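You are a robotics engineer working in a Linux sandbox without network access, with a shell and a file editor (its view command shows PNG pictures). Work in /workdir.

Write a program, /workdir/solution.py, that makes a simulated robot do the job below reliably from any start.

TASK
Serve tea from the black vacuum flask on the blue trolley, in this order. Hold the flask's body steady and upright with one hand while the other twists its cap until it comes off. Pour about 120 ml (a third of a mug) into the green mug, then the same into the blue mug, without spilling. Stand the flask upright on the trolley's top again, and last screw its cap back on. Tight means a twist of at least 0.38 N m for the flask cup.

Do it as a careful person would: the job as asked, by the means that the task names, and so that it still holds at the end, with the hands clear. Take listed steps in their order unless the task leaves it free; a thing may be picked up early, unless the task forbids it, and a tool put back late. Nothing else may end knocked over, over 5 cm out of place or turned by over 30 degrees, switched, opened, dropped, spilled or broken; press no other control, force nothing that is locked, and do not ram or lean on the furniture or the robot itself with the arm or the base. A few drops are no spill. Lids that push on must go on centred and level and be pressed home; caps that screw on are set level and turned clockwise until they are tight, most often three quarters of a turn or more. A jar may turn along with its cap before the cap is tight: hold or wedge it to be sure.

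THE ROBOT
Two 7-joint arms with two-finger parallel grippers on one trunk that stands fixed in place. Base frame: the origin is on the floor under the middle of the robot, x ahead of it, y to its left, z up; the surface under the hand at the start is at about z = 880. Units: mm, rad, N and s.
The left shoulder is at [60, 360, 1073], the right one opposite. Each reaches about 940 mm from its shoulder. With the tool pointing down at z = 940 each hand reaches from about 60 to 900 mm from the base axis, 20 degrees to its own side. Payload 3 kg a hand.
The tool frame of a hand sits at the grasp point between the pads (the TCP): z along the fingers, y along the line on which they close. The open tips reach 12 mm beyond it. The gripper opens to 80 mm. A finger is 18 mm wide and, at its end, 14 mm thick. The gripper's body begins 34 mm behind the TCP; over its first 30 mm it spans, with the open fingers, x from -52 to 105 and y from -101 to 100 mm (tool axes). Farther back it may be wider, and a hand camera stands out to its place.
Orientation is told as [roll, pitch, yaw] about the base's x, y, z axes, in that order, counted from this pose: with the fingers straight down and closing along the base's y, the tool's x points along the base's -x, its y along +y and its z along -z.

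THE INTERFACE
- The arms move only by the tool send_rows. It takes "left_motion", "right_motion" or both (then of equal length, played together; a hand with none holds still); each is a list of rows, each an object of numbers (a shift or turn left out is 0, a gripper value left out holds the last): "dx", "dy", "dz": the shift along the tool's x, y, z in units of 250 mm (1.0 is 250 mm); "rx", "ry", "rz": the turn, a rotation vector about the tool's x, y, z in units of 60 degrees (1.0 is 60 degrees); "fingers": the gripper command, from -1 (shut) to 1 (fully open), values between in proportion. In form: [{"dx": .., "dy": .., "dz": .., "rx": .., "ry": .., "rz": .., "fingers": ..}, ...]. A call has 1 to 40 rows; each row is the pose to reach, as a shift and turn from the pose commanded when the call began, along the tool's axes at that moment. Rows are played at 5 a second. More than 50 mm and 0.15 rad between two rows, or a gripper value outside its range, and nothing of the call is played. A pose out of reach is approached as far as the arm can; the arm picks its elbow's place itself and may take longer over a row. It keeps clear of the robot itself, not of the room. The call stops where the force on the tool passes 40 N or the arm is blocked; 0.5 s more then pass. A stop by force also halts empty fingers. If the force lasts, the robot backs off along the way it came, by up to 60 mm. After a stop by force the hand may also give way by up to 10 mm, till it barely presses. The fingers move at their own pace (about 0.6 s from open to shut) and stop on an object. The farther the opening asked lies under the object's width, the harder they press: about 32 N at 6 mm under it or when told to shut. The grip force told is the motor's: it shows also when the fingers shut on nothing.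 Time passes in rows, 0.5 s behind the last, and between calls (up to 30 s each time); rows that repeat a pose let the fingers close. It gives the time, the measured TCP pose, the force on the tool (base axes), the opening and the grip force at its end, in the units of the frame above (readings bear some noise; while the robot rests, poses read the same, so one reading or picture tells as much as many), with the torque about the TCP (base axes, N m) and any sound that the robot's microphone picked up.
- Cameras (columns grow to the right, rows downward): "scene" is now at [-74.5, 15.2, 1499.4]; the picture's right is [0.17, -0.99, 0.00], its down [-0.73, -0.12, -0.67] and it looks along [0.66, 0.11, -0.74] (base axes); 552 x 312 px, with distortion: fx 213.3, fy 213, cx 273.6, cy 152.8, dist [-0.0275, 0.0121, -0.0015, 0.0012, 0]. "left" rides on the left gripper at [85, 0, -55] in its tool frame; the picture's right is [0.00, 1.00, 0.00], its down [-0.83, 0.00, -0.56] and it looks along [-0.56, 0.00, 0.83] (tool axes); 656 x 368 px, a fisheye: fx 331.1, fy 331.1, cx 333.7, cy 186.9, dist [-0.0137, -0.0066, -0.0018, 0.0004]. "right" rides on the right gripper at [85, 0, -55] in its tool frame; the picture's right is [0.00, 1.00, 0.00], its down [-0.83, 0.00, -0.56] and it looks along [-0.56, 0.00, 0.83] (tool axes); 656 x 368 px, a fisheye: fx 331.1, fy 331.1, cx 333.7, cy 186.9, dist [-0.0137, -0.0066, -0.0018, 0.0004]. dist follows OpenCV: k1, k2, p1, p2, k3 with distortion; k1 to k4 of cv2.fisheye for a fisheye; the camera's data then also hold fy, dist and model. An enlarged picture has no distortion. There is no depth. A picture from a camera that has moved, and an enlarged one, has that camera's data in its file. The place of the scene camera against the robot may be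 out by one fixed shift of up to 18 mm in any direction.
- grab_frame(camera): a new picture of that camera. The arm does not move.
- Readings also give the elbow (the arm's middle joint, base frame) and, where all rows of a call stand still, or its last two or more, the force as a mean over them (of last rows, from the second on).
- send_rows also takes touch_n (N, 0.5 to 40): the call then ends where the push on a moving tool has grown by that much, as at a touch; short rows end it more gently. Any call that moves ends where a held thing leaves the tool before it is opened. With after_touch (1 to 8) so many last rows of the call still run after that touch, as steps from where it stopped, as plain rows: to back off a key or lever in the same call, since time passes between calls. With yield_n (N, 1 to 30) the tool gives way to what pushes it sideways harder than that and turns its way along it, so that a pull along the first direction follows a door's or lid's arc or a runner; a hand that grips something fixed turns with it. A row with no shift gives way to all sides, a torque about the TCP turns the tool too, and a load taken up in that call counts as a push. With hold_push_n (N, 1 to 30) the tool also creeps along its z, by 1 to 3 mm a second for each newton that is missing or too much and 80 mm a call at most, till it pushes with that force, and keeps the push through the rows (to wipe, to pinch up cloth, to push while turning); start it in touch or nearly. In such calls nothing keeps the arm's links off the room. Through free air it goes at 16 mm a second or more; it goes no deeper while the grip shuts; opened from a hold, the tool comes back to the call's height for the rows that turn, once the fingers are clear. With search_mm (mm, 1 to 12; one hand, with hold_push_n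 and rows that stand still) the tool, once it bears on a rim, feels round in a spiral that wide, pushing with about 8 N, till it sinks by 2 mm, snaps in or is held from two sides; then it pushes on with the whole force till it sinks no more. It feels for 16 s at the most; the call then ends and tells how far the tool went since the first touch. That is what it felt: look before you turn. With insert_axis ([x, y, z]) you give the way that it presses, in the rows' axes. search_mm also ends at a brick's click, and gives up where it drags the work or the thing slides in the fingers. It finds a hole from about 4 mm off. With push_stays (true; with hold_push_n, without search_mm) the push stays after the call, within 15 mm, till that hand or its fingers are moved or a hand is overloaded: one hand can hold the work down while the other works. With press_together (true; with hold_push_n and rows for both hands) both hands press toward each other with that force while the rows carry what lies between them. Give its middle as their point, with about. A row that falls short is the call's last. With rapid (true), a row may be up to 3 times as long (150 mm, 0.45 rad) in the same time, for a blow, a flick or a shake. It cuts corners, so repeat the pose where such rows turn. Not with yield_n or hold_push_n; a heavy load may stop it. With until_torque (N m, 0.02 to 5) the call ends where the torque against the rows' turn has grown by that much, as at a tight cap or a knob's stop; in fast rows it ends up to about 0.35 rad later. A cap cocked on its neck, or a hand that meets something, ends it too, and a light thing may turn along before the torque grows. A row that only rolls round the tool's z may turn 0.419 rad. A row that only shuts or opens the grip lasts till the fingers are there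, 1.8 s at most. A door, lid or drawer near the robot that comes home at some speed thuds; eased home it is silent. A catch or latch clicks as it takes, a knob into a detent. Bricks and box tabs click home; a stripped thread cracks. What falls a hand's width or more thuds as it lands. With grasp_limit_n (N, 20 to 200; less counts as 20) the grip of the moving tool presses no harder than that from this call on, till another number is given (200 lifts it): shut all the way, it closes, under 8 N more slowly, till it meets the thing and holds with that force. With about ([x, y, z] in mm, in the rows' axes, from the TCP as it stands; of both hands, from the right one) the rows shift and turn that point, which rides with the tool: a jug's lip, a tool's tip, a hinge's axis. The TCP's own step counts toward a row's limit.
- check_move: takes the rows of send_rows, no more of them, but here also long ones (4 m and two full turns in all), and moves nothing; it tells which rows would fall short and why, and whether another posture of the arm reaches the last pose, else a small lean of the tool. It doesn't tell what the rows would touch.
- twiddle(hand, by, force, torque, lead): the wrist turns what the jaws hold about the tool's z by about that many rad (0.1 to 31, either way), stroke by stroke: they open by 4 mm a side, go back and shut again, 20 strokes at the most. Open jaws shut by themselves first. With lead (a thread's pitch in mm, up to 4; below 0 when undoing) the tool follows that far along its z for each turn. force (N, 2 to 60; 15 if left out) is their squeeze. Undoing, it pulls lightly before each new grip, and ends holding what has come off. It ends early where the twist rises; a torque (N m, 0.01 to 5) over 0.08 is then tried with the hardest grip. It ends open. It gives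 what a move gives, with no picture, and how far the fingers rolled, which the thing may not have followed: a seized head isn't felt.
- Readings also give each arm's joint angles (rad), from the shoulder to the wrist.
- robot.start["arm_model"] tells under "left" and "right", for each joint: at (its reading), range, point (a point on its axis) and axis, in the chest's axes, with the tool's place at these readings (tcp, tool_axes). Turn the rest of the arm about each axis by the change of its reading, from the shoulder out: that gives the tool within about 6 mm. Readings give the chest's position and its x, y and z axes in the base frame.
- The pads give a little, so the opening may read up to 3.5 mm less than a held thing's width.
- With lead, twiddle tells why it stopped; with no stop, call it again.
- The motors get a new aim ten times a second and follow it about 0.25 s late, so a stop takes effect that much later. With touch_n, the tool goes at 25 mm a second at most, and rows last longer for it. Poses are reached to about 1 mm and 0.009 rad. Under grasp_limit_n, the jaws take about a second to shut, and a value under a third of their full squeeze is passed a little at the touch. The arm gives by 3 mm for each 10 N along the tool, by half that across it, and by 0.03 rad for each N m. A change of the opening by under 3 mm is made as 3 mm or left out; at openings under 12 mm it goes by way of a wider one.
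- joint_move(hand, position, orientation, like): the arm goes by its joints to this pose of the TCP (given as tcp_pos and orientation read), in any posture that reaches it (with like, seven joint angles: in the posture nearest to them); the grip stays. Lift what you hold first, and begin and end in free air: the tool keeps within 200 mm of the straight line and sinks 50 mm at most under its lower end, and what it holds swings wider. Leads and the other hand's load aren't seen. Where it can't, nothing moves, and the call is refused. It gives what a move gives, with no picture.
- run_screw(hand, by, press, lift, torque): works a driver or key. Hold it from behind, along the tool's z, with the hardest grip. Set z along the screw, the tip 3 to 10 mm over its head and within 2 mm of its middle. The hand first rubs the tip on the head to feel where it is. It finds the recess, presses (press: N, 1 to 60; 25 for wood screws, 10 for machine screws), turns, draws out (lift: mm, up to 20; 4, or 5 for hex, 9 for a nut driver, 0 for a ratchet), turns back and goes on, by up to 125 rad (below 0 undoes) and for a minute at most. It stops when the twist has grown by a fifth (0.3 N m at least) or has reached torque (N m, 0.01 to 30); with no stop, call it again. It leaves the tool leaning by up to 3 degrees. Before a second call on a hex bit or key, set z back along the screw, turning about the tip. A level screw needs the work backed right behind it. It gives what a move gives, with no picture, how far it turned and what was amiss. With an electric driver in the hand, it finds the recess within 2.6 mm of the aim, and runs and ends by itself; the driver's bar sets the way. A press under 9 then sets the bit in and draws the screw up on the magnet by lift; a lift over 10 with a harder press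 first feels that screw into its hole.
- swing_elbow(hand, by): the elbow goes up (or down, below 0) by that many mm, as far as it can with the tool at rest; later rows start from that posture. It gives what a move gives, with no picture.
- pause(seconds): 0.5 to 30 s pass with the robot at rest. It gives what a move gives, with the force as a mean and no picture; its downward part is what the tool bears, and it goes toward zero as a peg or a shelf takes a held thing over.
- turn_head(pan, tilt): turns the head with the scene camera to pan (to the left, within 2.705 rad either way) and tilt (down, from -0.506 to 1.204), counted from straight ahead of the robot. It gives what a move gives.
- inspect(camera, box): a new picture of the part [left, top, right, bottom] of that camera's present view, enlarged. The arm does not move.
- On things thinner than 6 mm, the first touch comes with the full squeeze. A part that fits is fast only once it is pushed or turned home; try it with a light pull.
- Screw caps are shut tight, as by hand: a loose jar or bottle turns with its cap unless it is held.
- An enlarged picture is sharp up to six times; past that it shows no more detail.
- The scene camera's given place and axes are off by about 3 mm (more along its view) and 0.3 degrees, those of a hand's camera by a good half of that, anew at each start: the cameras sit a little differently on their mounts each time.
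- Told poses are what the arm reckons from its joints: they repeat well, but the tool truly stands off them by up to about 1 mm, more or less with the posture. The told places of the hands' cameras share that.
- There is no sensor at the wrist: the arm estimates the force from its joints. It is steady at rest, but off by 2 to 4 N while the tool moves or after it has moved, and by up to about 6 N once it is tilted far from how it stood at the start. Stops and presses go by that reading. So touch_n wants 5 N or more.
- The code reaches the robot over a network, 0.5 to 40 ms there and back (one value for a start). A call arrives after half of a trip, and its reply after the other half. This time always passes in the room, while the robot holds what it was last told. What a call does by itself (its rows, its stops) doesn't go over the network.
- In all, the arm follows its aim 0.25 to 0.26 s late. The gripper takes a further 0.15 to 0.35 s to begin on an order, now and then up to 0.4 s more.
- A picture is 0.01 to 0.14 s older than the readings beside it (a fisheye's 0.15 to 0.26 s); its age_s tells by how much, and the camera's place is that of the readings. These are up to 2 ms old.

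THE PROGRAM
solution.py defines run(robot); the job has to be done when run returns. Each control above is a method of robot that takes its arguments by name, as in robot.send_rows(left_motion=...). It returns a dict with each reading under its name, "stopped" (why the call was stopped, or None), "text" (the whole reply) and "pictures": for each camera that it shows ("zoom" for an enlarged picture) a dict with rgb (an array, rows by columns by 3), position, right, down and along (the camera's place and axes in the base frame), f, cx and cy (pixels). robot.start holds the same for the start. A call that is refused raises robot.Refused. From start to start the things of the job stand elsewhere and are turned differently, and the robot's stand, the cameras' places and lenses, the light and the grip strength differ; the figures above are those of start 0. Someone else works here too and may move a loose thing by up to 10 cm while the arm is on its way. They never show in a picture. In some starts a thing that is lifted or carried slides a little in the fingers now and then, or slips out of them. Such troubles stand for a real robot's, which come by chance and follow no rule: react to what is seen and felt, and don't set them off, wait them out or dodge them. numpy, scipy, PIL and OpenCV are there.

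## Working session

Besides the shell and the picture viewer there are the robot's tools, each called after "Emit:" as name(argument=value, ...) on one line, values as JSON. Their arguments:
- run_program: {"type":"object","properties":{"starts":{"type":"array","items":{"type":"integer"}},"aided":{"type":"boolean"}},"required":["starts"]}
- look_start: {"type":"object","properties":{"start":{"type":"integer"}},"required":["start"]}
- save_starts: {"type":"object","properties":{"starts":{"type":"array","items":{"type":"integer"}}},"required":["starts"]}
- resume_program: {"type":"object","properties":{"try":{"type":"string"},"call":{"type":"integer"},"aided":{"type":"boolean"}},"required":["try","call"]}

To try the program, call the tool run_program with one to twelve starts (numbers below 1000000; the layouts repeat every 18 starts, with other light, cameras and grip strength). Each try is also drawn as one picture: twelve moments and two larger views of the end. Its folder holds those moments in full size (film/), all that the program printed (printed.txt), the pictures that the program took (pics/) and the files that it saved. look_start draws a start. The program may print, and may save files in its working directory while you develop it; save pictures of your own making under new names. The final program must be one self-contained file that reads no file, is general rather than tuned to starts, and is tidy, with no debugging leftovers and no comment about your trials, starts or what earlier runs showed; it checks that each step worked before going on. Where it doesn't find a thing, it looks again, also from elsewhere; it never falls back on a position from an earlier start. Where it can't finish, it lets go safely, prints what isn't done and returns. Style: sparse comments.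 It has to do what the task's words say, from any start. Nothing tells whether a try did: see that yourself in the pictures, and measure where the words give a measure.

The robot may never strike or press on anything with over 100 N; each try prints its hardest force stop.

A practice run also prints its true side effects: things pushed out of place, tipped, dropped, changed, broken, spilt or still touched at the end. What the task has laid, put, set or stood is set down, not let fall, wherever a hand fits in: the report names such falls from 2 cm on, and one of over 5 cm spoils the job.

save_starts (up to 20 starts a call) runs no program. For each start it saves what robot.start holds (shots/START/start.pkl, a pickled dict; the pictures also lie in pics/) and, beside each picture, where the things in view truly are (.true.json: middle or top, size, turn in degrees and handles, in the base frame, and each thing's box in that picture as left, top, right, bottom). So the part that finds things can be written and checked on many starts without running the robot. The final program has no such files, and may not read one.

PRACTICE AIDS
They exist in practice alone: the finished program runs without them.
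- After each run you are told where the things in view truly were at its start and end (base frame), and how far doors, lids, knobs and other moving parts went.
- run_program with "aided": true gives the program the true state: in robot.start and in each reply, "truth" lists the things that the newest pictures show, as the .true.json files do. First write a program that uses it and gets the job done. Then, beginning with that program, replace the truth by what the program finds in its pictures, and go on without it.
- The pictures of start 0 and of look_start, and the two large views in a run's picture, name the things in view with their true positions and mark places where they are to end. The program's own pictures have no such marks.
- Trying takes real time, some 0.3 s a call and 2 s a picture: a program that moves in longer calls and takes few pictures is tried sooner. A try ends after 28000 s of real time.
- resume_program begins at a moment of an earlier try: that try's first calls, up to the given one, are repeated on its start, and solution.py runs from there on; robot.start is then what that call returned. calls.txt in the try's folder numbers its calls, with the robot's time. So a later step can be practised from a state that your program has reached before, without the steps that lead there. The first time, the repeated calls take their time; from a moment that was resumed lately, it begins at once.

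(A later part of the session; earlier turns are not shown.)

```bash
cd /workdir; cat dev/see.py dev/see2.py dev/dbg.py dev/e9.py
```

```text
RIM_R, RIM_DROP, BORE_R, FLOOR_DEPTH = 41.0, 1.5, 38.5, 72.8
ML_PER_MM = np.pi * BORE_R ** 2 / 1000


def project(pic, points):
    d = np.asarray(points, float) - pic["position"]
    x, y, z = d @ pic["right"], d @ pic["down"], d @ pic["along"]
    if pic.get("model") == "fisheye":
        r = np.hypot(x, y) + 1e-9
        th = np.arctan2(r, z)
        s = th * np.polyval([*pic["dist"][::-1], 1], th * th) / r
        u, v = x * s, y * s
    else:
        u, v = x / np.maximum(z, 1e-3), y / np.maximum(z, 1e-3)
        if pic.get("model") == "radial":
            k1, k2, p1, p2, k3 = pic["dist"]
            r2 = u * u + v * v
            g = np.polyval([k3, k2, k1, 1], r2)
            u, v = u * g + 2 * p1 * u * v + p2 * (r2 + 2 * u * u), v * g + p1 * (r2 + 2 * v * v) + 2 * p2 * u * v
    return np.stack([pic["cx"] + pic["f"] * u, pic["cy"] + pic.get("fy", pic["f"]) * v], -1)


def rays(pic, pixels):
    px = np.asarray(pixels, float).reshape(-1, 1, 2)
    K = np.array([[pic["f"], 0, pic["cx"]], [0, pic.get("fy", pic["f"]), pic["cy"]], [0, 0, 1]])
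    if pic.get("model") == "fisheye":
        n = cv2.fisheye.undistortPoints(px, K, np.asarray(pic["dist"], float))
    else:
        n = cv2.undistortPoints(px, K, np.asarray(pic.get("dist", np.zeros(5)), float))
    d = pic["along"] + n[:, 0, :1] * pic["right"] + n[:, 0, 1:] * pic["down"]
    return d / np.linalg.norm(d, axis=1, keepdims=True)


def on_level(pic, directions, z):
    return pic["position"] + directions * ((z - pic["position"][2]) / directions[:, 2:])


def inside(pic, px, border=2):
    h, w = pic["rgb"].shape[:2]
    return (px[..., 0] > border) & (px[..., 0] < w - 1 - border) & (px[..., 1] > border) & (px[..., 1] < h - 1 - border)


def sample(image, px):
    flat = np.asarray(px, np.float32).reshape(-1, 2)
    planes = image.reshape(*image.shape[:2], -1)
    values = [map_coordinates(planes[..., k], flat.T[::-1], order=1, mode="nearest") for k in range(planes.shape[2])]
    return np.stack(values, -1).reshape(*np.shape(px)[:-1], *image.shape[2:])


def log_colours(pic, blur=1.0):
    return np.log(cv2.GaussianBlur(pic["rgb"].astype(np.float32), (0, 0), blur) + 8)


def circle(centre, radius, angles):
    radius, angles = np.broadcast_arrays(radius, angles)
    return np.asarray(centre, float) + np.stack([radius * np.cos(angles), radius * np.sin(angles), 0 * angles], -1)


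def fit_rim(pic, guess, spans=(7.0, 2.5), free_height=True):
    """Middle of a mug's rim, from the edge between its white inside and its dark lip; and the share of it seen."""
    grey = cv2.GaussianBlur(pic["rgb"].astype(np.float32).mean(2), (0, 0), 1.0)
    angles = np.linspace(0, 2 * np.pi, 90, endpoint=False)
    centre = np.array(guess, float)
    for span in spans:
        px = project(pic, circle(centre, RIM_R + np.arange(-span, span, 0.1), angles[:, None]))
        fall = -np.gradient(sample(grey, px), axis=1) * inside(pic, px)
        k = fall.argmax(1)
        strong = fall.max(1) > 0.25 * np.percentile(fall.max(1), 75)
        if strong.sum() < 20:
            return centre, 0.0
        d = rays(pic, px[np.arange(len(k)), k][strong])

        def misfit(c):
            return np.linalg.norm(on_level(pic, d, c[2] if free_height else guess[2])[:, :2] - c[:2], axis=1) - RIM_R
        fit = least_squares(misfit, centre, loss="cauchy", f_scale=span / 8)
        centre = fit.x
    return centre, float((np.abs(fit.fun) < 0.8).sum() / len(angles))


def tea_in(pic, rim):
    """Millilitres in a mug, from the height at which the tea meets its far wall."""
    look = rim - pic["position"]
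    angles = np.arctan2(look[1], look[0]) + np.linspace(-0.75, 0.75, 41)
    depths = np.arange(8, 88, 0.25)
    wall = circle(rim, BORE_R, angles)[None] - depths[:, None, None] * UP
    profile = np.median(sample(log_colours(pic), project(pic, wall)), axis=1)
    brown = profile[:, 0] - profile[:, 2]
    brown -= np.median(brown[:80])
    if np.median(brown[-30:]) < 0.3:
        return 0.0
    fall = -gaussian_filter1d(profile[:, 2], 2, order=1)
    first = int(np.argmax(brown > 0.5 * np.median(brown[-30:])))
    lo = max(0, first - 32)
    edge = depths[lo + int(np.argmax(fall[lo:first + 8]))]
    return max(1.0, float(FLOOR_DEPTH - edge) * ML_PER_MM)


def edge_field(pic, blur=0.9):
    """Colour gradients (rows, columns, x|y, colour) with smooth shading taken out."""
    image = np.sqrt(pic["rgb"].astype(np.float32) + 10)
    image = cv2.GaussianBlur(image, (0, 0), blur) - 0.8 * cv2.GaussianBlur(image, (0, 0), 4 * blur)
    gy, gx = np.gradient(image, axis=(0, 1))
    return np.stack([gx, gy], 2)


def edge_strength(pic, field, px, soft):
    """How clearly, from 0 to 1, an edge runs along each point of the pixel curves (..., points, 2)."""
    along = np.gradient(px, axis=-2)
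    along /= np.linalg.norm(along, axis=-1, keepdims=True) + 1e-9
    g = sample(field, px)
    across = np.linalg.norm(g[..., 0, :] * along[..., 1:] - g[..., 1, :] * along[..., :1], axis=-1)
    lengthwise = np.linalg.norm(g[..., 0, :] * along[..., :1] + g[..., 1, :] * along[..., 1:], axis=-1)
    clear = np.maximum(0, across - lengthwise)
    return clear / (clear + soft) * inside(pic, px)


def flanks(eye, point, axis, radius, lengths):
    """Points on the two outline edges of cylinders, seen from the eye: (..., side, length, 3)."""
    w = point - eye
    w = w - (w * axis).sum(-1, keepdims=True) * axis
    d = np.linalg.norm(w, axis=-1, keepdims=True)
    s = np.minimum(radius / d, 0.99)
    back, out = -radius * s * w / d, radius * np.sqrt(1 - s * s) * np.cross(axis, w / d)
    ends = np.stack([point + back + out, point + back - out], -2)
    return ends[..., None, :] + lengths[:, None] * np.broadcast_to(axis, point.shape)[..., None, None, :]


def flask_in_hand(pic, tool):
    """Where the flask's axis passes the pads and its direction, in the tool frame; and how clear its edges are."""
    field = edge_field(pic)
    lengths = np.linspace(-78, -18, 40)

    def score(x):
        point = np.c_[0 * x[:, 0], x[:, 0], x[:, 1]]
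        axis = np.c_[-np.ones(len(x)), x[:, 2], x[:, 3]]
        axis /= np.linalg.norm(axis, axis=1, keepdims=True)
        edges = flanks(pic["position"], placed(point, tool), axis @ tool[1].T, FLASK_R, lengths)
        return edge_strength(pic, field, project(pic, edges), 0.15).mean(-1), point, axis

    # Each edge fixes a plane through the camera, so the two are searched for apart.
    grid = lattice(np.arange(-4, 24, 0.25), (0,), np.arange(-0.32, 0.2, 0.006))
    grid = np.c_[0 * grid[:, 0], grid]
    sides, points, axes = score(grid)
    normals = []
    eye = (pic["position"] - tool[0]) @ tool[1]
    for side in (0, 1):
        k = sides[:, side].argmax()
        edge = flanks(eye, points[k], axes[k], FLASK_R, lengths[[0, -1]])[side] - eye
        n = unit(np.cross(*edge))
        normals.append(n * np.sign(n @ (points[k] - eye)))
    axis = unit(np.cross(*normals))
    point = np.linalg.solve([*normals, [1, 0, 0]], [FLASK_R + n @ eye for n in normals] + [0])
    return point, axis * -np.sign(axis[0]), float(sides.max(0).min())

np.set_printoptions(precision=2, suppress=True, linewidth=200)
def brief(b, tag, reply=None, hands=('left','right')):
    n = b.now
    print(f"[{tag}] t={n['t']}", (reply or {}).get('stopped') or '')
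    for h in hands:
        p, R = b.pose(h)
        print('   ', h, p, 'x', R[:,0], 'z', R[:,2], 'F', n.get(h+'_mean force', n[h+'_wrist_force']), 'T', n[h+'_wrist_torque'], 'open', n[h+'_opening'], n[h+'_gripper_force'], 'q', np.array(n[h+'_joint angles']))
def truth(b, show=False):
    r = b.robot.grab_frame(camera='scene')
    T = r['truth']
    if show:
        for t in T:
            if 'flask' in t['name'] or show == 2: print('      T', {k: v for k, v in t.items() if k not in ('size',)})
    return T
def named(T, n):
    return [t for t in T if t['name'] == n]

class Spy:
    """Prints sounds, stops, and sudden changes of the true state."""
    def __init__(self, robot):
        self.r = robot; self.start = robot.start; self.Refused = robot.Refused
        self.n = 0; self.last = {}; self.rel = {}; self.log = []
        self.note('start', robot.start)
    def __getattr__(self, name):
        def f(**a):
            r = getattr(self.r, name)(**a); self.n += 1
            self.note(name, r)
            return r
        return f
    def note(self, name, r):
        if r.get('stopped'): print(f'      #{self.n} {name} t={r.get("t")} STOP', r['stopped'][:90])
        for l in r['text'].split('\n'):
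            if not l.startswith(('left','right','chest','head','t:','stopped','truth')) and l.strip() and name not in ('grab_frame', 'inspect', 'start'): print(f'      #{self.n} TEXT', l[:200])
        if 'left_tcp_pos' not in r: return
        self.log.append({k: v for k, v in r.items() if k not in ('pictures', 'text', 'arm_model')} | {'n': self.n, 'call': name})
        T = r.get('truth') or []
        ms = named(T, 'enamel mug')
        for t in T:
            if 'centre' not in t: continue
            key = t['name']
            if key == 'enamel mug':
                if len(ms) != 2: continue
                key += str(ms.index(t))
            c = np.array(t['centre'])
            hand = {'vacuum flask': 'right', 'flask cup': 'left'}.get(key)
            if hand and r[hand + '_gripper_force'] > 5 and 55 < r[hand + '_opening'] < 76:
                R = from_rpy(r[hand + '_orientation']); rel = R.T @ (c - r[hand + '_tcp_pos'])
                if key not in self.rel or np.linalg.norm(rel - self.rel[key]) > 2.5:
                    print(f'      #{self.n} t={r["t"]} HELD {key} {rel} tilt {t["tilt"]} at {c} open {r[hand + "_opening"]} force {r[hand + "_gripper_force"]}'); self.rel[key] = rel
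                self.last[key] = c
            else:
                self.rel.pop(key, None)
                if key not in self.last or np.linalg.norm(c - self.last[key]) > 4:
                    print(f'      #{self.n} t={r["t"]} {"MOVED" if key in self.last else "AT"} {key} {self.last.get(key)} -> {c} yaw {t["yaw"]} tilt {t["tilt"]}; L {r["left_tcp_pos"]} R {r["right_tcp_pos"]}'); self.last[key] = c
    def save(self):
        import pickle; pickle.dump(self.log, open('log.pkl', 'wb'))

def run(robot):
    spy = Spy(robot)
    try: job(spy)
    finally: spy.save()

def job(robot):
    b = Body(robot)
    arms = {h: Arm(robot.start, h) for h in ('left', 'right')}
    q = lambda h: b.read(h, 'joint angles')
    def zoom(cam, P, half):
        pic = b.call('grab_frame', camera=cam)['pictures'][cam]
        c = project(pic, P); r = half*pic['f']/np.linalg.norm(P-pic['position'])
        H, W = pic['rgb'].shape[:2]
        box = [int(max(0,c[0]-r)), int(max(0,c[1]-r)), int(min(W,c[0]+r)), int(min(H,c[1]+r))]
        return box, b.call('inspect', camera=cam, box=box)
    def mugs(T):
        ms = named(T, 'enamel mug')
        if len(ms) == 2:
            for n, m in zip(('green', 'blue'), ms):
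                tb.mugs[n] = np.array(m['centre'][:2]) - 15.5*heading(np.radians(m['yaw']))[:2]
    def measure():
        pic = b.call('grab_frame', camera='right')['pictures']['right']
        pt, ax, s = flask_in_hand(pic, b.pose('right'))
        print('   measured', pt, np.degrees(ax[1:]), s)
        return pt, ax
    def update():
        pt, ax = measure()
        x = unit(np.array([0, 0, 1.]) - ax[2]*ax)
        hold.axes = np.c_[x, np.cross(ax, x), ax]
        hold.foot = np.array([0, 0, pt[2] + bias]) - 125*ax
    def torque(): return (b.now['left_wrist_torque'][2], b.now['right_wrist_torque'][2])
    tb = Table(883.)
    T = robot.start['truth']; mugs(T)
    c = np.array(named(T, 'hoist trolley top')[0]['top'][:2]); tb.low = c-[270,210]; tb.high = c+[270,210]
    b.call('turn_head', pan=0.0, tilt=0.72)
    zoom('scene', np.r_[c, 960], 340)
    survey = view_pose(np.r_[c, 920], np.radians(-90), np.radians(62), 540, np.radians(27))
    p, R = b.pose('right')
    b.go('right', [p[0], min(p[1], -330), 1330])
    b.go('left', *survey)
    b.call('pause', seconds=0.5)
    T = b.call('grab_frame', camera='left')['truth']; mugs(T)
    f = np.array(named(T, 'vacuum flask')[0]['centre'][:2])
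    for attempt in range(3):
        _, psi, gap, q0 = plan_grasp(arms['right'], tb, f, 170)
        R = side_axes(psi); z = R[:, 2]; g = np.r_[f, tb.top + GRIP_H]
        high = g - 170*z + 200*UP
        r = b.call('joint_move', hand='right', position=list(high), orientation=[0, -np.pi/2, psi], like=list(arms['right'].ik(high, R, q0)))
        brief(b, 'high', r, ['right'])
        moved = False
        for d in (170, 110, 60):
            r = b.go('right', g - d*z, R, mm=25)
            b.call('pause', seconds=0.5)
            T = b.call('grab_frame', camera='right')['truth']
            T = T if named(T, 'vacuum flask') else truth(b)
            new = np.array(named(T, 'vacuum flask')[0]['centre'][:2])
            if np.linalg.norm(new - f) > 3:
                print('MOVED flask', f, new, d, b.now['t']); f = new; moved = True
                b.go('right', g - 170*z, R); b.go('right', high, R)
                break
        if not moved: break
    b.go('right', g - GRIP_DEPTH*z, R, mm=8)
    brief(b, 'grip', b.grip('right', -1), ['right'])
    pt0, ax0 = measure(); bias = GRIP_DEPTH - pt0[2]
    axis = b.pose('right')[0] + GRIP_DEPTH*z
    cap = np.r_[axis[:2], tb.top + CAPPED_H - CAP_DEPTH]
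    L0 = down_axes(np.radians(20))
    b.go('left', cap + 110*UP, L0)
    b.call('pause', seconds=0.5)
    b.call('grab_frame', camera='left')
    b.go('left', cap + 45*UP, L0)
    b.go('left', cap, L0, mm=8)
    for k in range(5):
        b.grip('left', -1)
        if k == 0:
            print('torque', torque(), b.now['left_opening'], b.now['left_gripper_force'])
            for j in range(3):
                b.call('send_rows', left_motion=[{'rz': -0.05}, {'rz': -0.1}]); print('torque', torque(), [(t['name'], t['yaw']) for t in truth(b) if 'flask' in t['name']])
        r = b.call('send_rows', left_motion=[{'rz': -0.05*i} for i in range(1, 5)] + [{'rz': -0.2-0.3*i, 'dz': -0.2*i/250} for i in range(1, 13 if k else 12)])
        brief(b, 'stroke', r, ['left']); print([(t['name'], t['yaw']) for t in truth(b) if 'flask' in t['name']])
        p, Rl = b.pose('left')
        b.go('left', p + 4*UP, mm=2)
        if b.pose('left')[0][2] - p[2] > 2: break
        b.call('send_rows', left_motion=[{'dz': 4/250}])
        b.grip('left', 1)
        b.go('left', b.pose('left')[0], down_axes(np.radians(200)), rad=0.14)
        b.call('send_rows', left_motion=[{'rz': 3.0*i/8} for i in range(1, 9)])
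    else: return
    off = p, Rl
    b.go('left', p + 70*UP, Rl, mm=10)
    b.call('grab_frame', camera='left')
    b.go('left', np.r_[p[:2], survey[0][2]]); b.go('left', *survey)
    hold = Hold()
    home = hold.flask(b.pose('right'))
    last = FIRST_TILT
    for name in ('green', 'blue'):
        b.call('pause', seconds=0.5)
        mugs(b.call('grab_frame', camera='left')['truth']); mugs(truth(b)); update()
        if b.now['left_opening'] < 60: print('CAP LOST')
        if b.now['right_opening'] < 60: print('FLASK LOST'); return
        here = hold.flask(b.pose('right'))
        cost, P, way, path, margin, lift = plan_pour(arms['right'], q('right'), tb, hold, here, tb.mugs[name])
        print('plan', name, cost, np.degrees([P.bearing, P.hand_side]), margin, lift)
        r = b.play('right', [hold.tool(x) for x in way])
        b.call('pause', seconds=0.5)
        brief(b, 'carried', r, ['right']); mugs(truth(b))
        obs = np.vstack([np.vstack([arm_balls(arms['right'], j), hold.balls(arms['right'].fk(j)[:2])]) for j in path[-14::2]])
        _, vp, bearing, gap, dist = plan_view(arms['left'], q('left'), b.pose('left'), np.r_[tb.mugs[name], 935], P, obs)
        r = b.play('right', [hold.tool(P.at(t)) for t in np.arange(4, FIRST_TILT + 0.1, 2.875)])
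        r = b.go('left', *vp); brief(b, 'view', r)
        b.call('pause', seconds=0.5)
        update()
        if b.now['right_opening'] < 60: print('FLASK LOST'); return
        box, r = zoom('left', np.r_[tb.mugs[name], 950], 70)
        mugs(truth(b))
        rim, share = fit_rim(r['pictures']['zoom'], np.r_[tb.mugs[name], 961.5]); print('rim', rim, share, tb.mugs[name])
        tilt = FIRST_TILT
        if last - 6 > tilt:
            b.play('right', [hold.tool(P.at(t)) for t in np.linspace(tilt, last - 6, 16)]); tilt = last - 6
        log = [(b.now['t'], 0.0)]
        while tilt < LAST_TILT:
            r = b.call('inspect', camera='left', box=box)
            v = tea_in(r['pictures']['zoom'], rim); t = b.now['t']
            rate = (v - log[-1][1]) / max(0.3, t - log[-1][0]); log.append((t, v))
            print(f'   t {t} tilt {tilt:.1f} v {v:.1f} rate {rate:.1f} true tilt', [x['tilt'] for x in named(r['truth'], 'vacuum flask')], 'hand tilt %.2f' % np.degrees(np.arccos(-b.pose('right')[1][2, 0])), b.now['right_wrist_force'])
            if v + 0.35*rate + 8 > 120: break
            want = np.clip((120 - v)/4, 6, 14)
            step = (4 if tilt < 66 else 2 if tilt < 74 else 1.0) if v == 0 else np.clip((want - rate)/16 + want*0.8/24, 0, 1.0)
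            tilt += step
            b.play('right', [hold.tool(P.at(tilt))] * (1 + (step > 3)))
        last = tilt
        b.play('right', [hold.tool(P.at(t)) for t in np.arange(tilt - 4, tilt - 13, -4)])
        b.call('pause', seconds=1)
        r = b.call('inspect', camera='left', box=box); print('FINAL', name, tea_in(r['pictures']['zoom'], rim))
        b.play('right', [hold.tool(P.at(t)) for t in np.linspace(tilt - 12, FIRST_TILT, 10)])
        b.go('left', *survey)
        b.play('right', [hold.tool(P.at(t)) for t in np.linspace(FIRST_TILT, 0, 16)])
    mugs(truth(b)); update()
    way, lift = carry(tb, hold, hold.flask(b.pose('right')), (home[0] + 12*UP, home[1]))
    brief(b, 'home', b.play('right', [hold.tool(x) for x in way]), ['right'])
    update()
    p, R = hold.tool((home[0] + 12*UP, home[1]))
    b.go('right', p, R, mm=5, rad=0.04)
    brief(b, 'down', b.go('right', p - 35*UP, R, mm=3, touch_n=7), ['right'])
    b.grip('right', 1); truth(b)
    hold = Hold()
    b.go('right', *hold.tool(home), mm=3, rad=0.04)
    brief(b, 'regrip', b.grip('right', -1), ['right'])
    measure()
    if b.now['left_opening'] < 60: print('CAP LOST'); truth(b, 2); return
    b.go('left', np.r_[off[0][:2], survey[0][2]], L0)
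    b.go('left', off[0] + 150*UP - 65*L0[:, 0], L0)
    b.call('pause', seconds=0.5)
    zoom('left', np.r_[off[0][:2], 883 + FLASK_H], 50)
    b.go('left', off[0] + 90*UP, L0, mm=20)
    b.call('send_rows', left_motion=[{'rz': -3.6*i/10} for i in range(1, 11)])
    R = b.pose('left')[1]
    R = down_axes(np.arctan2(R[1, 0], R[0, 0]))
    b.go('left', off[0] + 60*UP, R, mm=10); truth(b, True)
    brief(b, 'in', b.go('left', off[0] - 15*UP, R, mm=5, touch_n=6))
    r = b.call('send_rows', left_motion=[{'rz': 0.3*i} for i in range(1, 13)], hold_push_n=5, until_torque=0.4)
    brief(b, 'on', r)
    b.grip('left', 1)
    b.call('send_rows', left_motion=[{'rz': -3.6*i/10} for i in range(1, 11)])
    b.grip('left', -1)
    print('torque', torque())
    r = b.call('send_rows', left_motion=[{'rz': 0.1*i} for i in range(1, 37)], hold_push_n=5, until_torque=0.3)
    brief(b, 'on', r)
    for j in range(10):
        b.call('send_rows', left_motion=[{'rz': 0.06}, {'rz': 0.06}]); print('torque', torque(), [(t['name'], t['yaw']) for t in truth(b) if 'flask' in t['name']])
        if torque()[0] - torque()[1] > 1.1: break
    b.grip('left', 1); print('torque', torque())
    b.go('left', b.pose('left')[0] + 120*UP)
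    b.grip('right', 1)
    p, R = b.pose('right'); b.go('right', p - 120*R[:, 2], mm=15)
    truth(b, 2)
```

```bash
cd /workdir; cat dev/t7.py dev/t8.py dev/t10.py dev/util.py dev/lg.py dev/sheet.py
```

```text
from util import *
import pickle
for f in ('kin','mot','plan','see','see2'): exec(open(f+'.py').read())
np.set_printoptions(precision=2, suppress=True, linewidth=200)
def pad_edges(half, y0, z0):
    s = np.linspace(0.12, 0.88, 10)[:, None]
    corner = np.array([9.0, half + y0, z0])
    one = np.stack([corner + s*[0, 0, 12 - z0], corner + s[::-1]*[-18, 0, 0]])
    return np.concatenate([one, one[:, ::-1]*[1, -1, 1]])
def mount_error(pic, tool, half, y0, z0):
    grey = np.sqrt(cv2.GaussianBlur(pic['rgb'].astype(np.float32).mean(2), (0, 0), 1.0) + 5)
    gy, gx = np.gradient(grey); g = np.dstack([gx, gy])
    edges = pad_edges(half, y0, z0)
    best = np.zeros(3)
    for span, step in ((7, 0.5), (0.6, 0.1)):
        a = np.arange(-span, span + 0.01, step)
        shifts = best + lattice(a, a, a)
        px = project(pic, placed(edges - shifts[:, None, None], tool))
        t = px[..., -1, :] - px[..., 0, :]; t /= np.linalg.norm(t, axis=-1, keepdims=True)
        G = sample(g, px).mean(-2)
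        across = (G[..., 0]*t[..., 1] - G[..., 1]*t[..., 0])
        score = np.sqrt(np.maximum(-across*SG, 0))
        k = score.sum(1).argmax(); best = shifts[k]
    return best, score[k]
SG = 1
if __name__ == '__main__':
    s = pickle.load(open('../shots/1/start.pkl', 'rb')); b = Body(type('R', (), {'start': s}))
    pic = s['pictures']['left']; tool = b.pose('left')
    d = rays(pic, [[167.5, 304.5], [187.5, 337.5], [183.5, 268], [495.5, 305]]) @ tool[1]; e = (pic['position'] - tool[0]) @ tool[1]
    print(e, e + d*((np.array([9, -9, 9, 9]) - e[0])/d[:, 0])[:, None])
    for k in range(0, 18, 4):
        s = pickle.load(open(f'../shots/{k}/start.pkl', 'rb')); b = Body(type('R', (), {'start': s}))
        for h in ('left', 'right'):
            pic = s['pictures'][h]; tool = b.pose(h); print(k, (pic['position'] - tool[0]) @ tool[1], pic['along'] @ tool[1], pic['f'], pic['cx'], pic['cy'], s[h+'_opening'])
from t7 import *
import t7, glob, re
def run_pics(run, cam):
    """pictures of a run with the reply that came with them"""
    L = pickle.load(open(run + '/log.pkl', 'rb'))
    out = []
    for f in sorted(glob.glob(f'{run}/pics/*_{cam}.png')):
        pic = load(f)
        best = None
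        for r in L:
            tool = np.array(r[cam + '_tcp_pos']), from_rpy(r[cam + '_orientation'])
            e = np.linalg.norm((pic['position'] - tool[0]) @ tool[1] - CAMERA) + 100*np.linalg.norm(pic['along'] @ tool[1] - [-0.5615, 0, 0.8275])
            dt = abs(r['t'] - pic.get('time_s', pic.get('t', r['t'])))
            if best is None or e + dt < best[0]: best = e + dt, r, tool
        out.append((f, pic, best[1], best[2]))
    return out
if __name__ == '__main__':
    print(json.load(open('../runs/011_start8/pics/013_right.json')))
    for cam in ('left', 'right'):
        for f, pic, r, tool in run_pics('../runs/011_start8', cam):
            print(f[-14:], r['n'], (pic['position'] - tool[0]) @ tool[1], r[cam + '_opening'])
from t8 import *
from PIL import Image, ImageDraw
def true_of(k):
    T = pickle.load(open(f'../runs/011_start{k}/log.pkl', 'rb'))[0]['truth']
    n = lambda s: [t for t in T if t['name'] == s]
    return np.array(n('hoist trolley top')[0]['top'][:2]), np.array(n('vacuum flask')[0]['centre'][:2]), [np.array(m['centre'][:2]) - 16*heading(np.radians(m['yaw']))[:2] for m in n('enamel mug')]
if __name__ == '__main__':
    W = Image.new('RGB', (1320, 1120))
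    for i, k in enumerate((11, 5)):
        c, f, ms = true_of(k)
        for j, name in enumerate(('008_left', '003_zoom')):
            pic = load(f'../runs/011_start{k}/pics/{name}')
            P = lattice(c[0] + np.arange(-330, 330), c[1] + np.arange(280, -280, -1), (883,)).reshape(660, 560, 3).transpose(1, 0, 2)
            im = Image.fromarray((255*(sample(pic['rgb'].astype(np.float32), project(pic, P))/255)**0.6).astype(np.uint8)); d = ImageDraw.Draw(im)
            d.rectangle([60, 70, 600, 490], outline='yellow'); x, y = f[0] - c[0] + 330, 280 - (f[1] - c[1]); d.ellipse([x-37, y-37, x+37, y+37], outline='red')
            W.paste(im, (660*j, 560*i))
    W.save('../pics/s1.png')
import json, glob, numpy as np, cv2
from PIL import Image
def load(path):
    path = path.replace('.png','').replace('.json','')
    pic = {k:(np.array(v) if isinstance(v,list) else v) for k,v in json.load(open(path+'.json')).items()}
    pic['rgb'] = np.array(Image.open(path+'.png').convert('RGB'))
    return pic
import pickle, sys, numpy as np
np.set_printoptions(precision=2, suppress=True, linewidth=220)
L = pickle.load(open(sys.argv[1] + '/log.pkl', 'rb'))
a, b = int(sys.argv[2]), int(sys.argv[3]); hands = sys.argv[4:] or ['left', 'right']
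for r in L:
    if a <= r['n'] <= b and r['call'] not in ('inspect', 'grab_frame'):
        s = f"#{r['n']} {r['call'][:5]} t={r['t']}"
        for h in hands:
            s += f" {h[0].upper()} {np.array(r[h+'_tcp_pos'])} F{np.array(r.get(h+'_mean force', r[h+'_wrist_force']))} o{r[h+'_opening']} q{np.array(r[h+'_joint angles'])}"
        s += ' ' + ' '.join(f"{t['name'][:5]}{[int(x) for x in t['centre']]}t{t.get('tilt')}" for t in r.get('truth') or [] if 'flask' in t['name'])
        print(s, (r['stopped'] or '')[:60])
import sys, glob
from PIL import Image, ImageDraw
out, cols, w = sys.argv[1], int(sys.argv[2]), int(sys.argv[3])
fs = sys.argv[4:]
ims = [Image.open(f).convert('RGB') for f in fs]
ims = [i.resize((w, int(i.height*w/i.width)), Image.LANCZOS) for i in ims]
h = max(i.height for i in ims)
W = Image.new('RGB', (w*cols, h*((len(ims)+cols-1)//cols)))
for k,(i,f) in enumerate(zip(ims,fs)):
    ImageDraw.Draw(i).text((3,3), '/'.join(f.split('/')[-3:]).replace('pics/','').replace('.png',''), fill=(255,255,0))
    W.paste(i, ((k%cols)*w, (k//cols)*h))
W.save(out)
```

```bash
cd /workdir; python3 dev/sheet.py pics/s1.png 3 600 runs/011_start{1,2,3,4,5,6,7,8,9,10,11,12}/pics/003_zoom.png; python3 dev/sheet.py pics/s2.png 3 656 runs/011_start{1,2,3,4,5,6,7,8,9,10,11,12}/pics/008_left.png; cat runs/011_start1/pics/003_zoom.json; ls runs/011_start1/pics | tr '\n' ' '; nproc
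```

```text
{"position": [-66.4, -0.0, 1510.5], "right": [-0.0008, -1.0, 0.0], "down": [-0.6604, 0.0005, -0.751], "along": [0.751, -0.0006, -0.6604], "f": 397.2, "cx": 267.9, "cy": 170.6, "age_s": 0.11}000_left.json 000_left.png 000_right.json 000_right.png 000_scene.json 000_scene.png 002_scene.json 002_scene.png 003_zoom.json 003_zoom.png 008_left.json 008_left.png 013_right.json 013_right.png 016_right.json 016_right.png 020_right.json 020_right.png 023_right.json 023_right.png 027_left.json 027_left.png 033_scene.json 033_scene.png 035_scene.json 035_scene.png 037_scene.json 037_scene.png 039_scene.json 039_scene.png 049_scene.json 049_scene.png 052_left.json 052_left.png 057_left.json 057_left.png 058_scene.json 058_scene.png 059_right.json 059_right.png 063_scene.json 063_scene.png 068_right.json 068_right.png 069_left.json 069_left.png 070_zoom.json 070_zoom.png 071_scene.json 071_scene.png 072_zoom.json 072_zoom.png 074_zoom.json 074_zoom.png 076_zoom.json 076_zoom.png 078_zoom.json 078_zoom.png 080_zoom.json 080_zoom.png 082_zoom.json 082_zoom.png 085_zoom.json 085_zoom.png 087_zoom.json 087_zoom.png 089_zoom.json 089_zoom.png 091_zoom.json 091_zoom.png 093_zoom.json 093_zoom.png 095_zoom.json 095_zoom.png 097_zoom.json 097_zoom.png 100_zoom.json 100_zoom.png 102_zoom.json 102_zoom.png 104_zoom.json 104_zoom.png 106_zoom.json 106_zoom.png 108_zoom.json 108_zoom.png 110_zoom.json 110_zoom.png 112_zoom.json 112_zoom.png 115_zoom.json 115_zoom.png 117_zoom.json 117_zoom.png 119_zoom.json 119_zoom.png 121_zoom.json 121_zoom.png 123_zoom.json 123_zoom.png 125_zoom.json 125_zoom.png 127_zoom.json 127_zoom.png 131_zoom.json 131_zoom.png 137_left.json 137_left.png 138_scene.json 138_scene.png 139_right.json 139_right.png 143_scene.json 143_scene.png 148_right.json 148_right.png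 149_left.json 149_left.png 150_zoom.json 150_zoom.png 151_scene.json 151_scene.png 153_zoom.json 153_zoom.png 155_zoom.json 155_zoom.png 157_zoom.json 157_zoom.png 159_zoom.json 159_zoom.png 162_zoom.json 162_zoom.png 164_zoom.json 164_zoom.png 166_zoom.json 166_zoom.png 168_zoom.json 168_zoom.png 170_zoom.json 170_zoom.png 172_zoom.json 172_zoom.png 174_zoom.json 174_zoom.png 176_zoom.json 176_zoom.png 178_zoom.json 178_zoom.png 181_zoom.json 181_zoom.png 183_zoom.json 183_zoom.png 185_zoom.json 185_zoom.png 187_zoom.json 187_zoom.png 189_zoom.json 189_zoom.png 191_zoom.json 191_zoom.png 193_zoom.json 193_zoom.png 197_zoom.json 197_zoom.png 202_scene.json 202_scene.png 203_right.json 203_right.png 205_right.json 205_right.png 209_scene.json 209_scene.png 212_right.json 212_right.png 216_left.json 216_left.png 217_zoom.json 217_zoom.png 222_scene.json 222_scene.png 231_scene.json 231_scene.png 233_scene.json 233_scene.png 235_scene.json 235_scene.png 237_scene.json 237_scene.png 239_scene.json 239_scene.png 241_scene.json 241_scene.png 243_scene.json 243_scene.png 245_scene.json 245_scene.png 250_scene.json 250_scene.png 2
```

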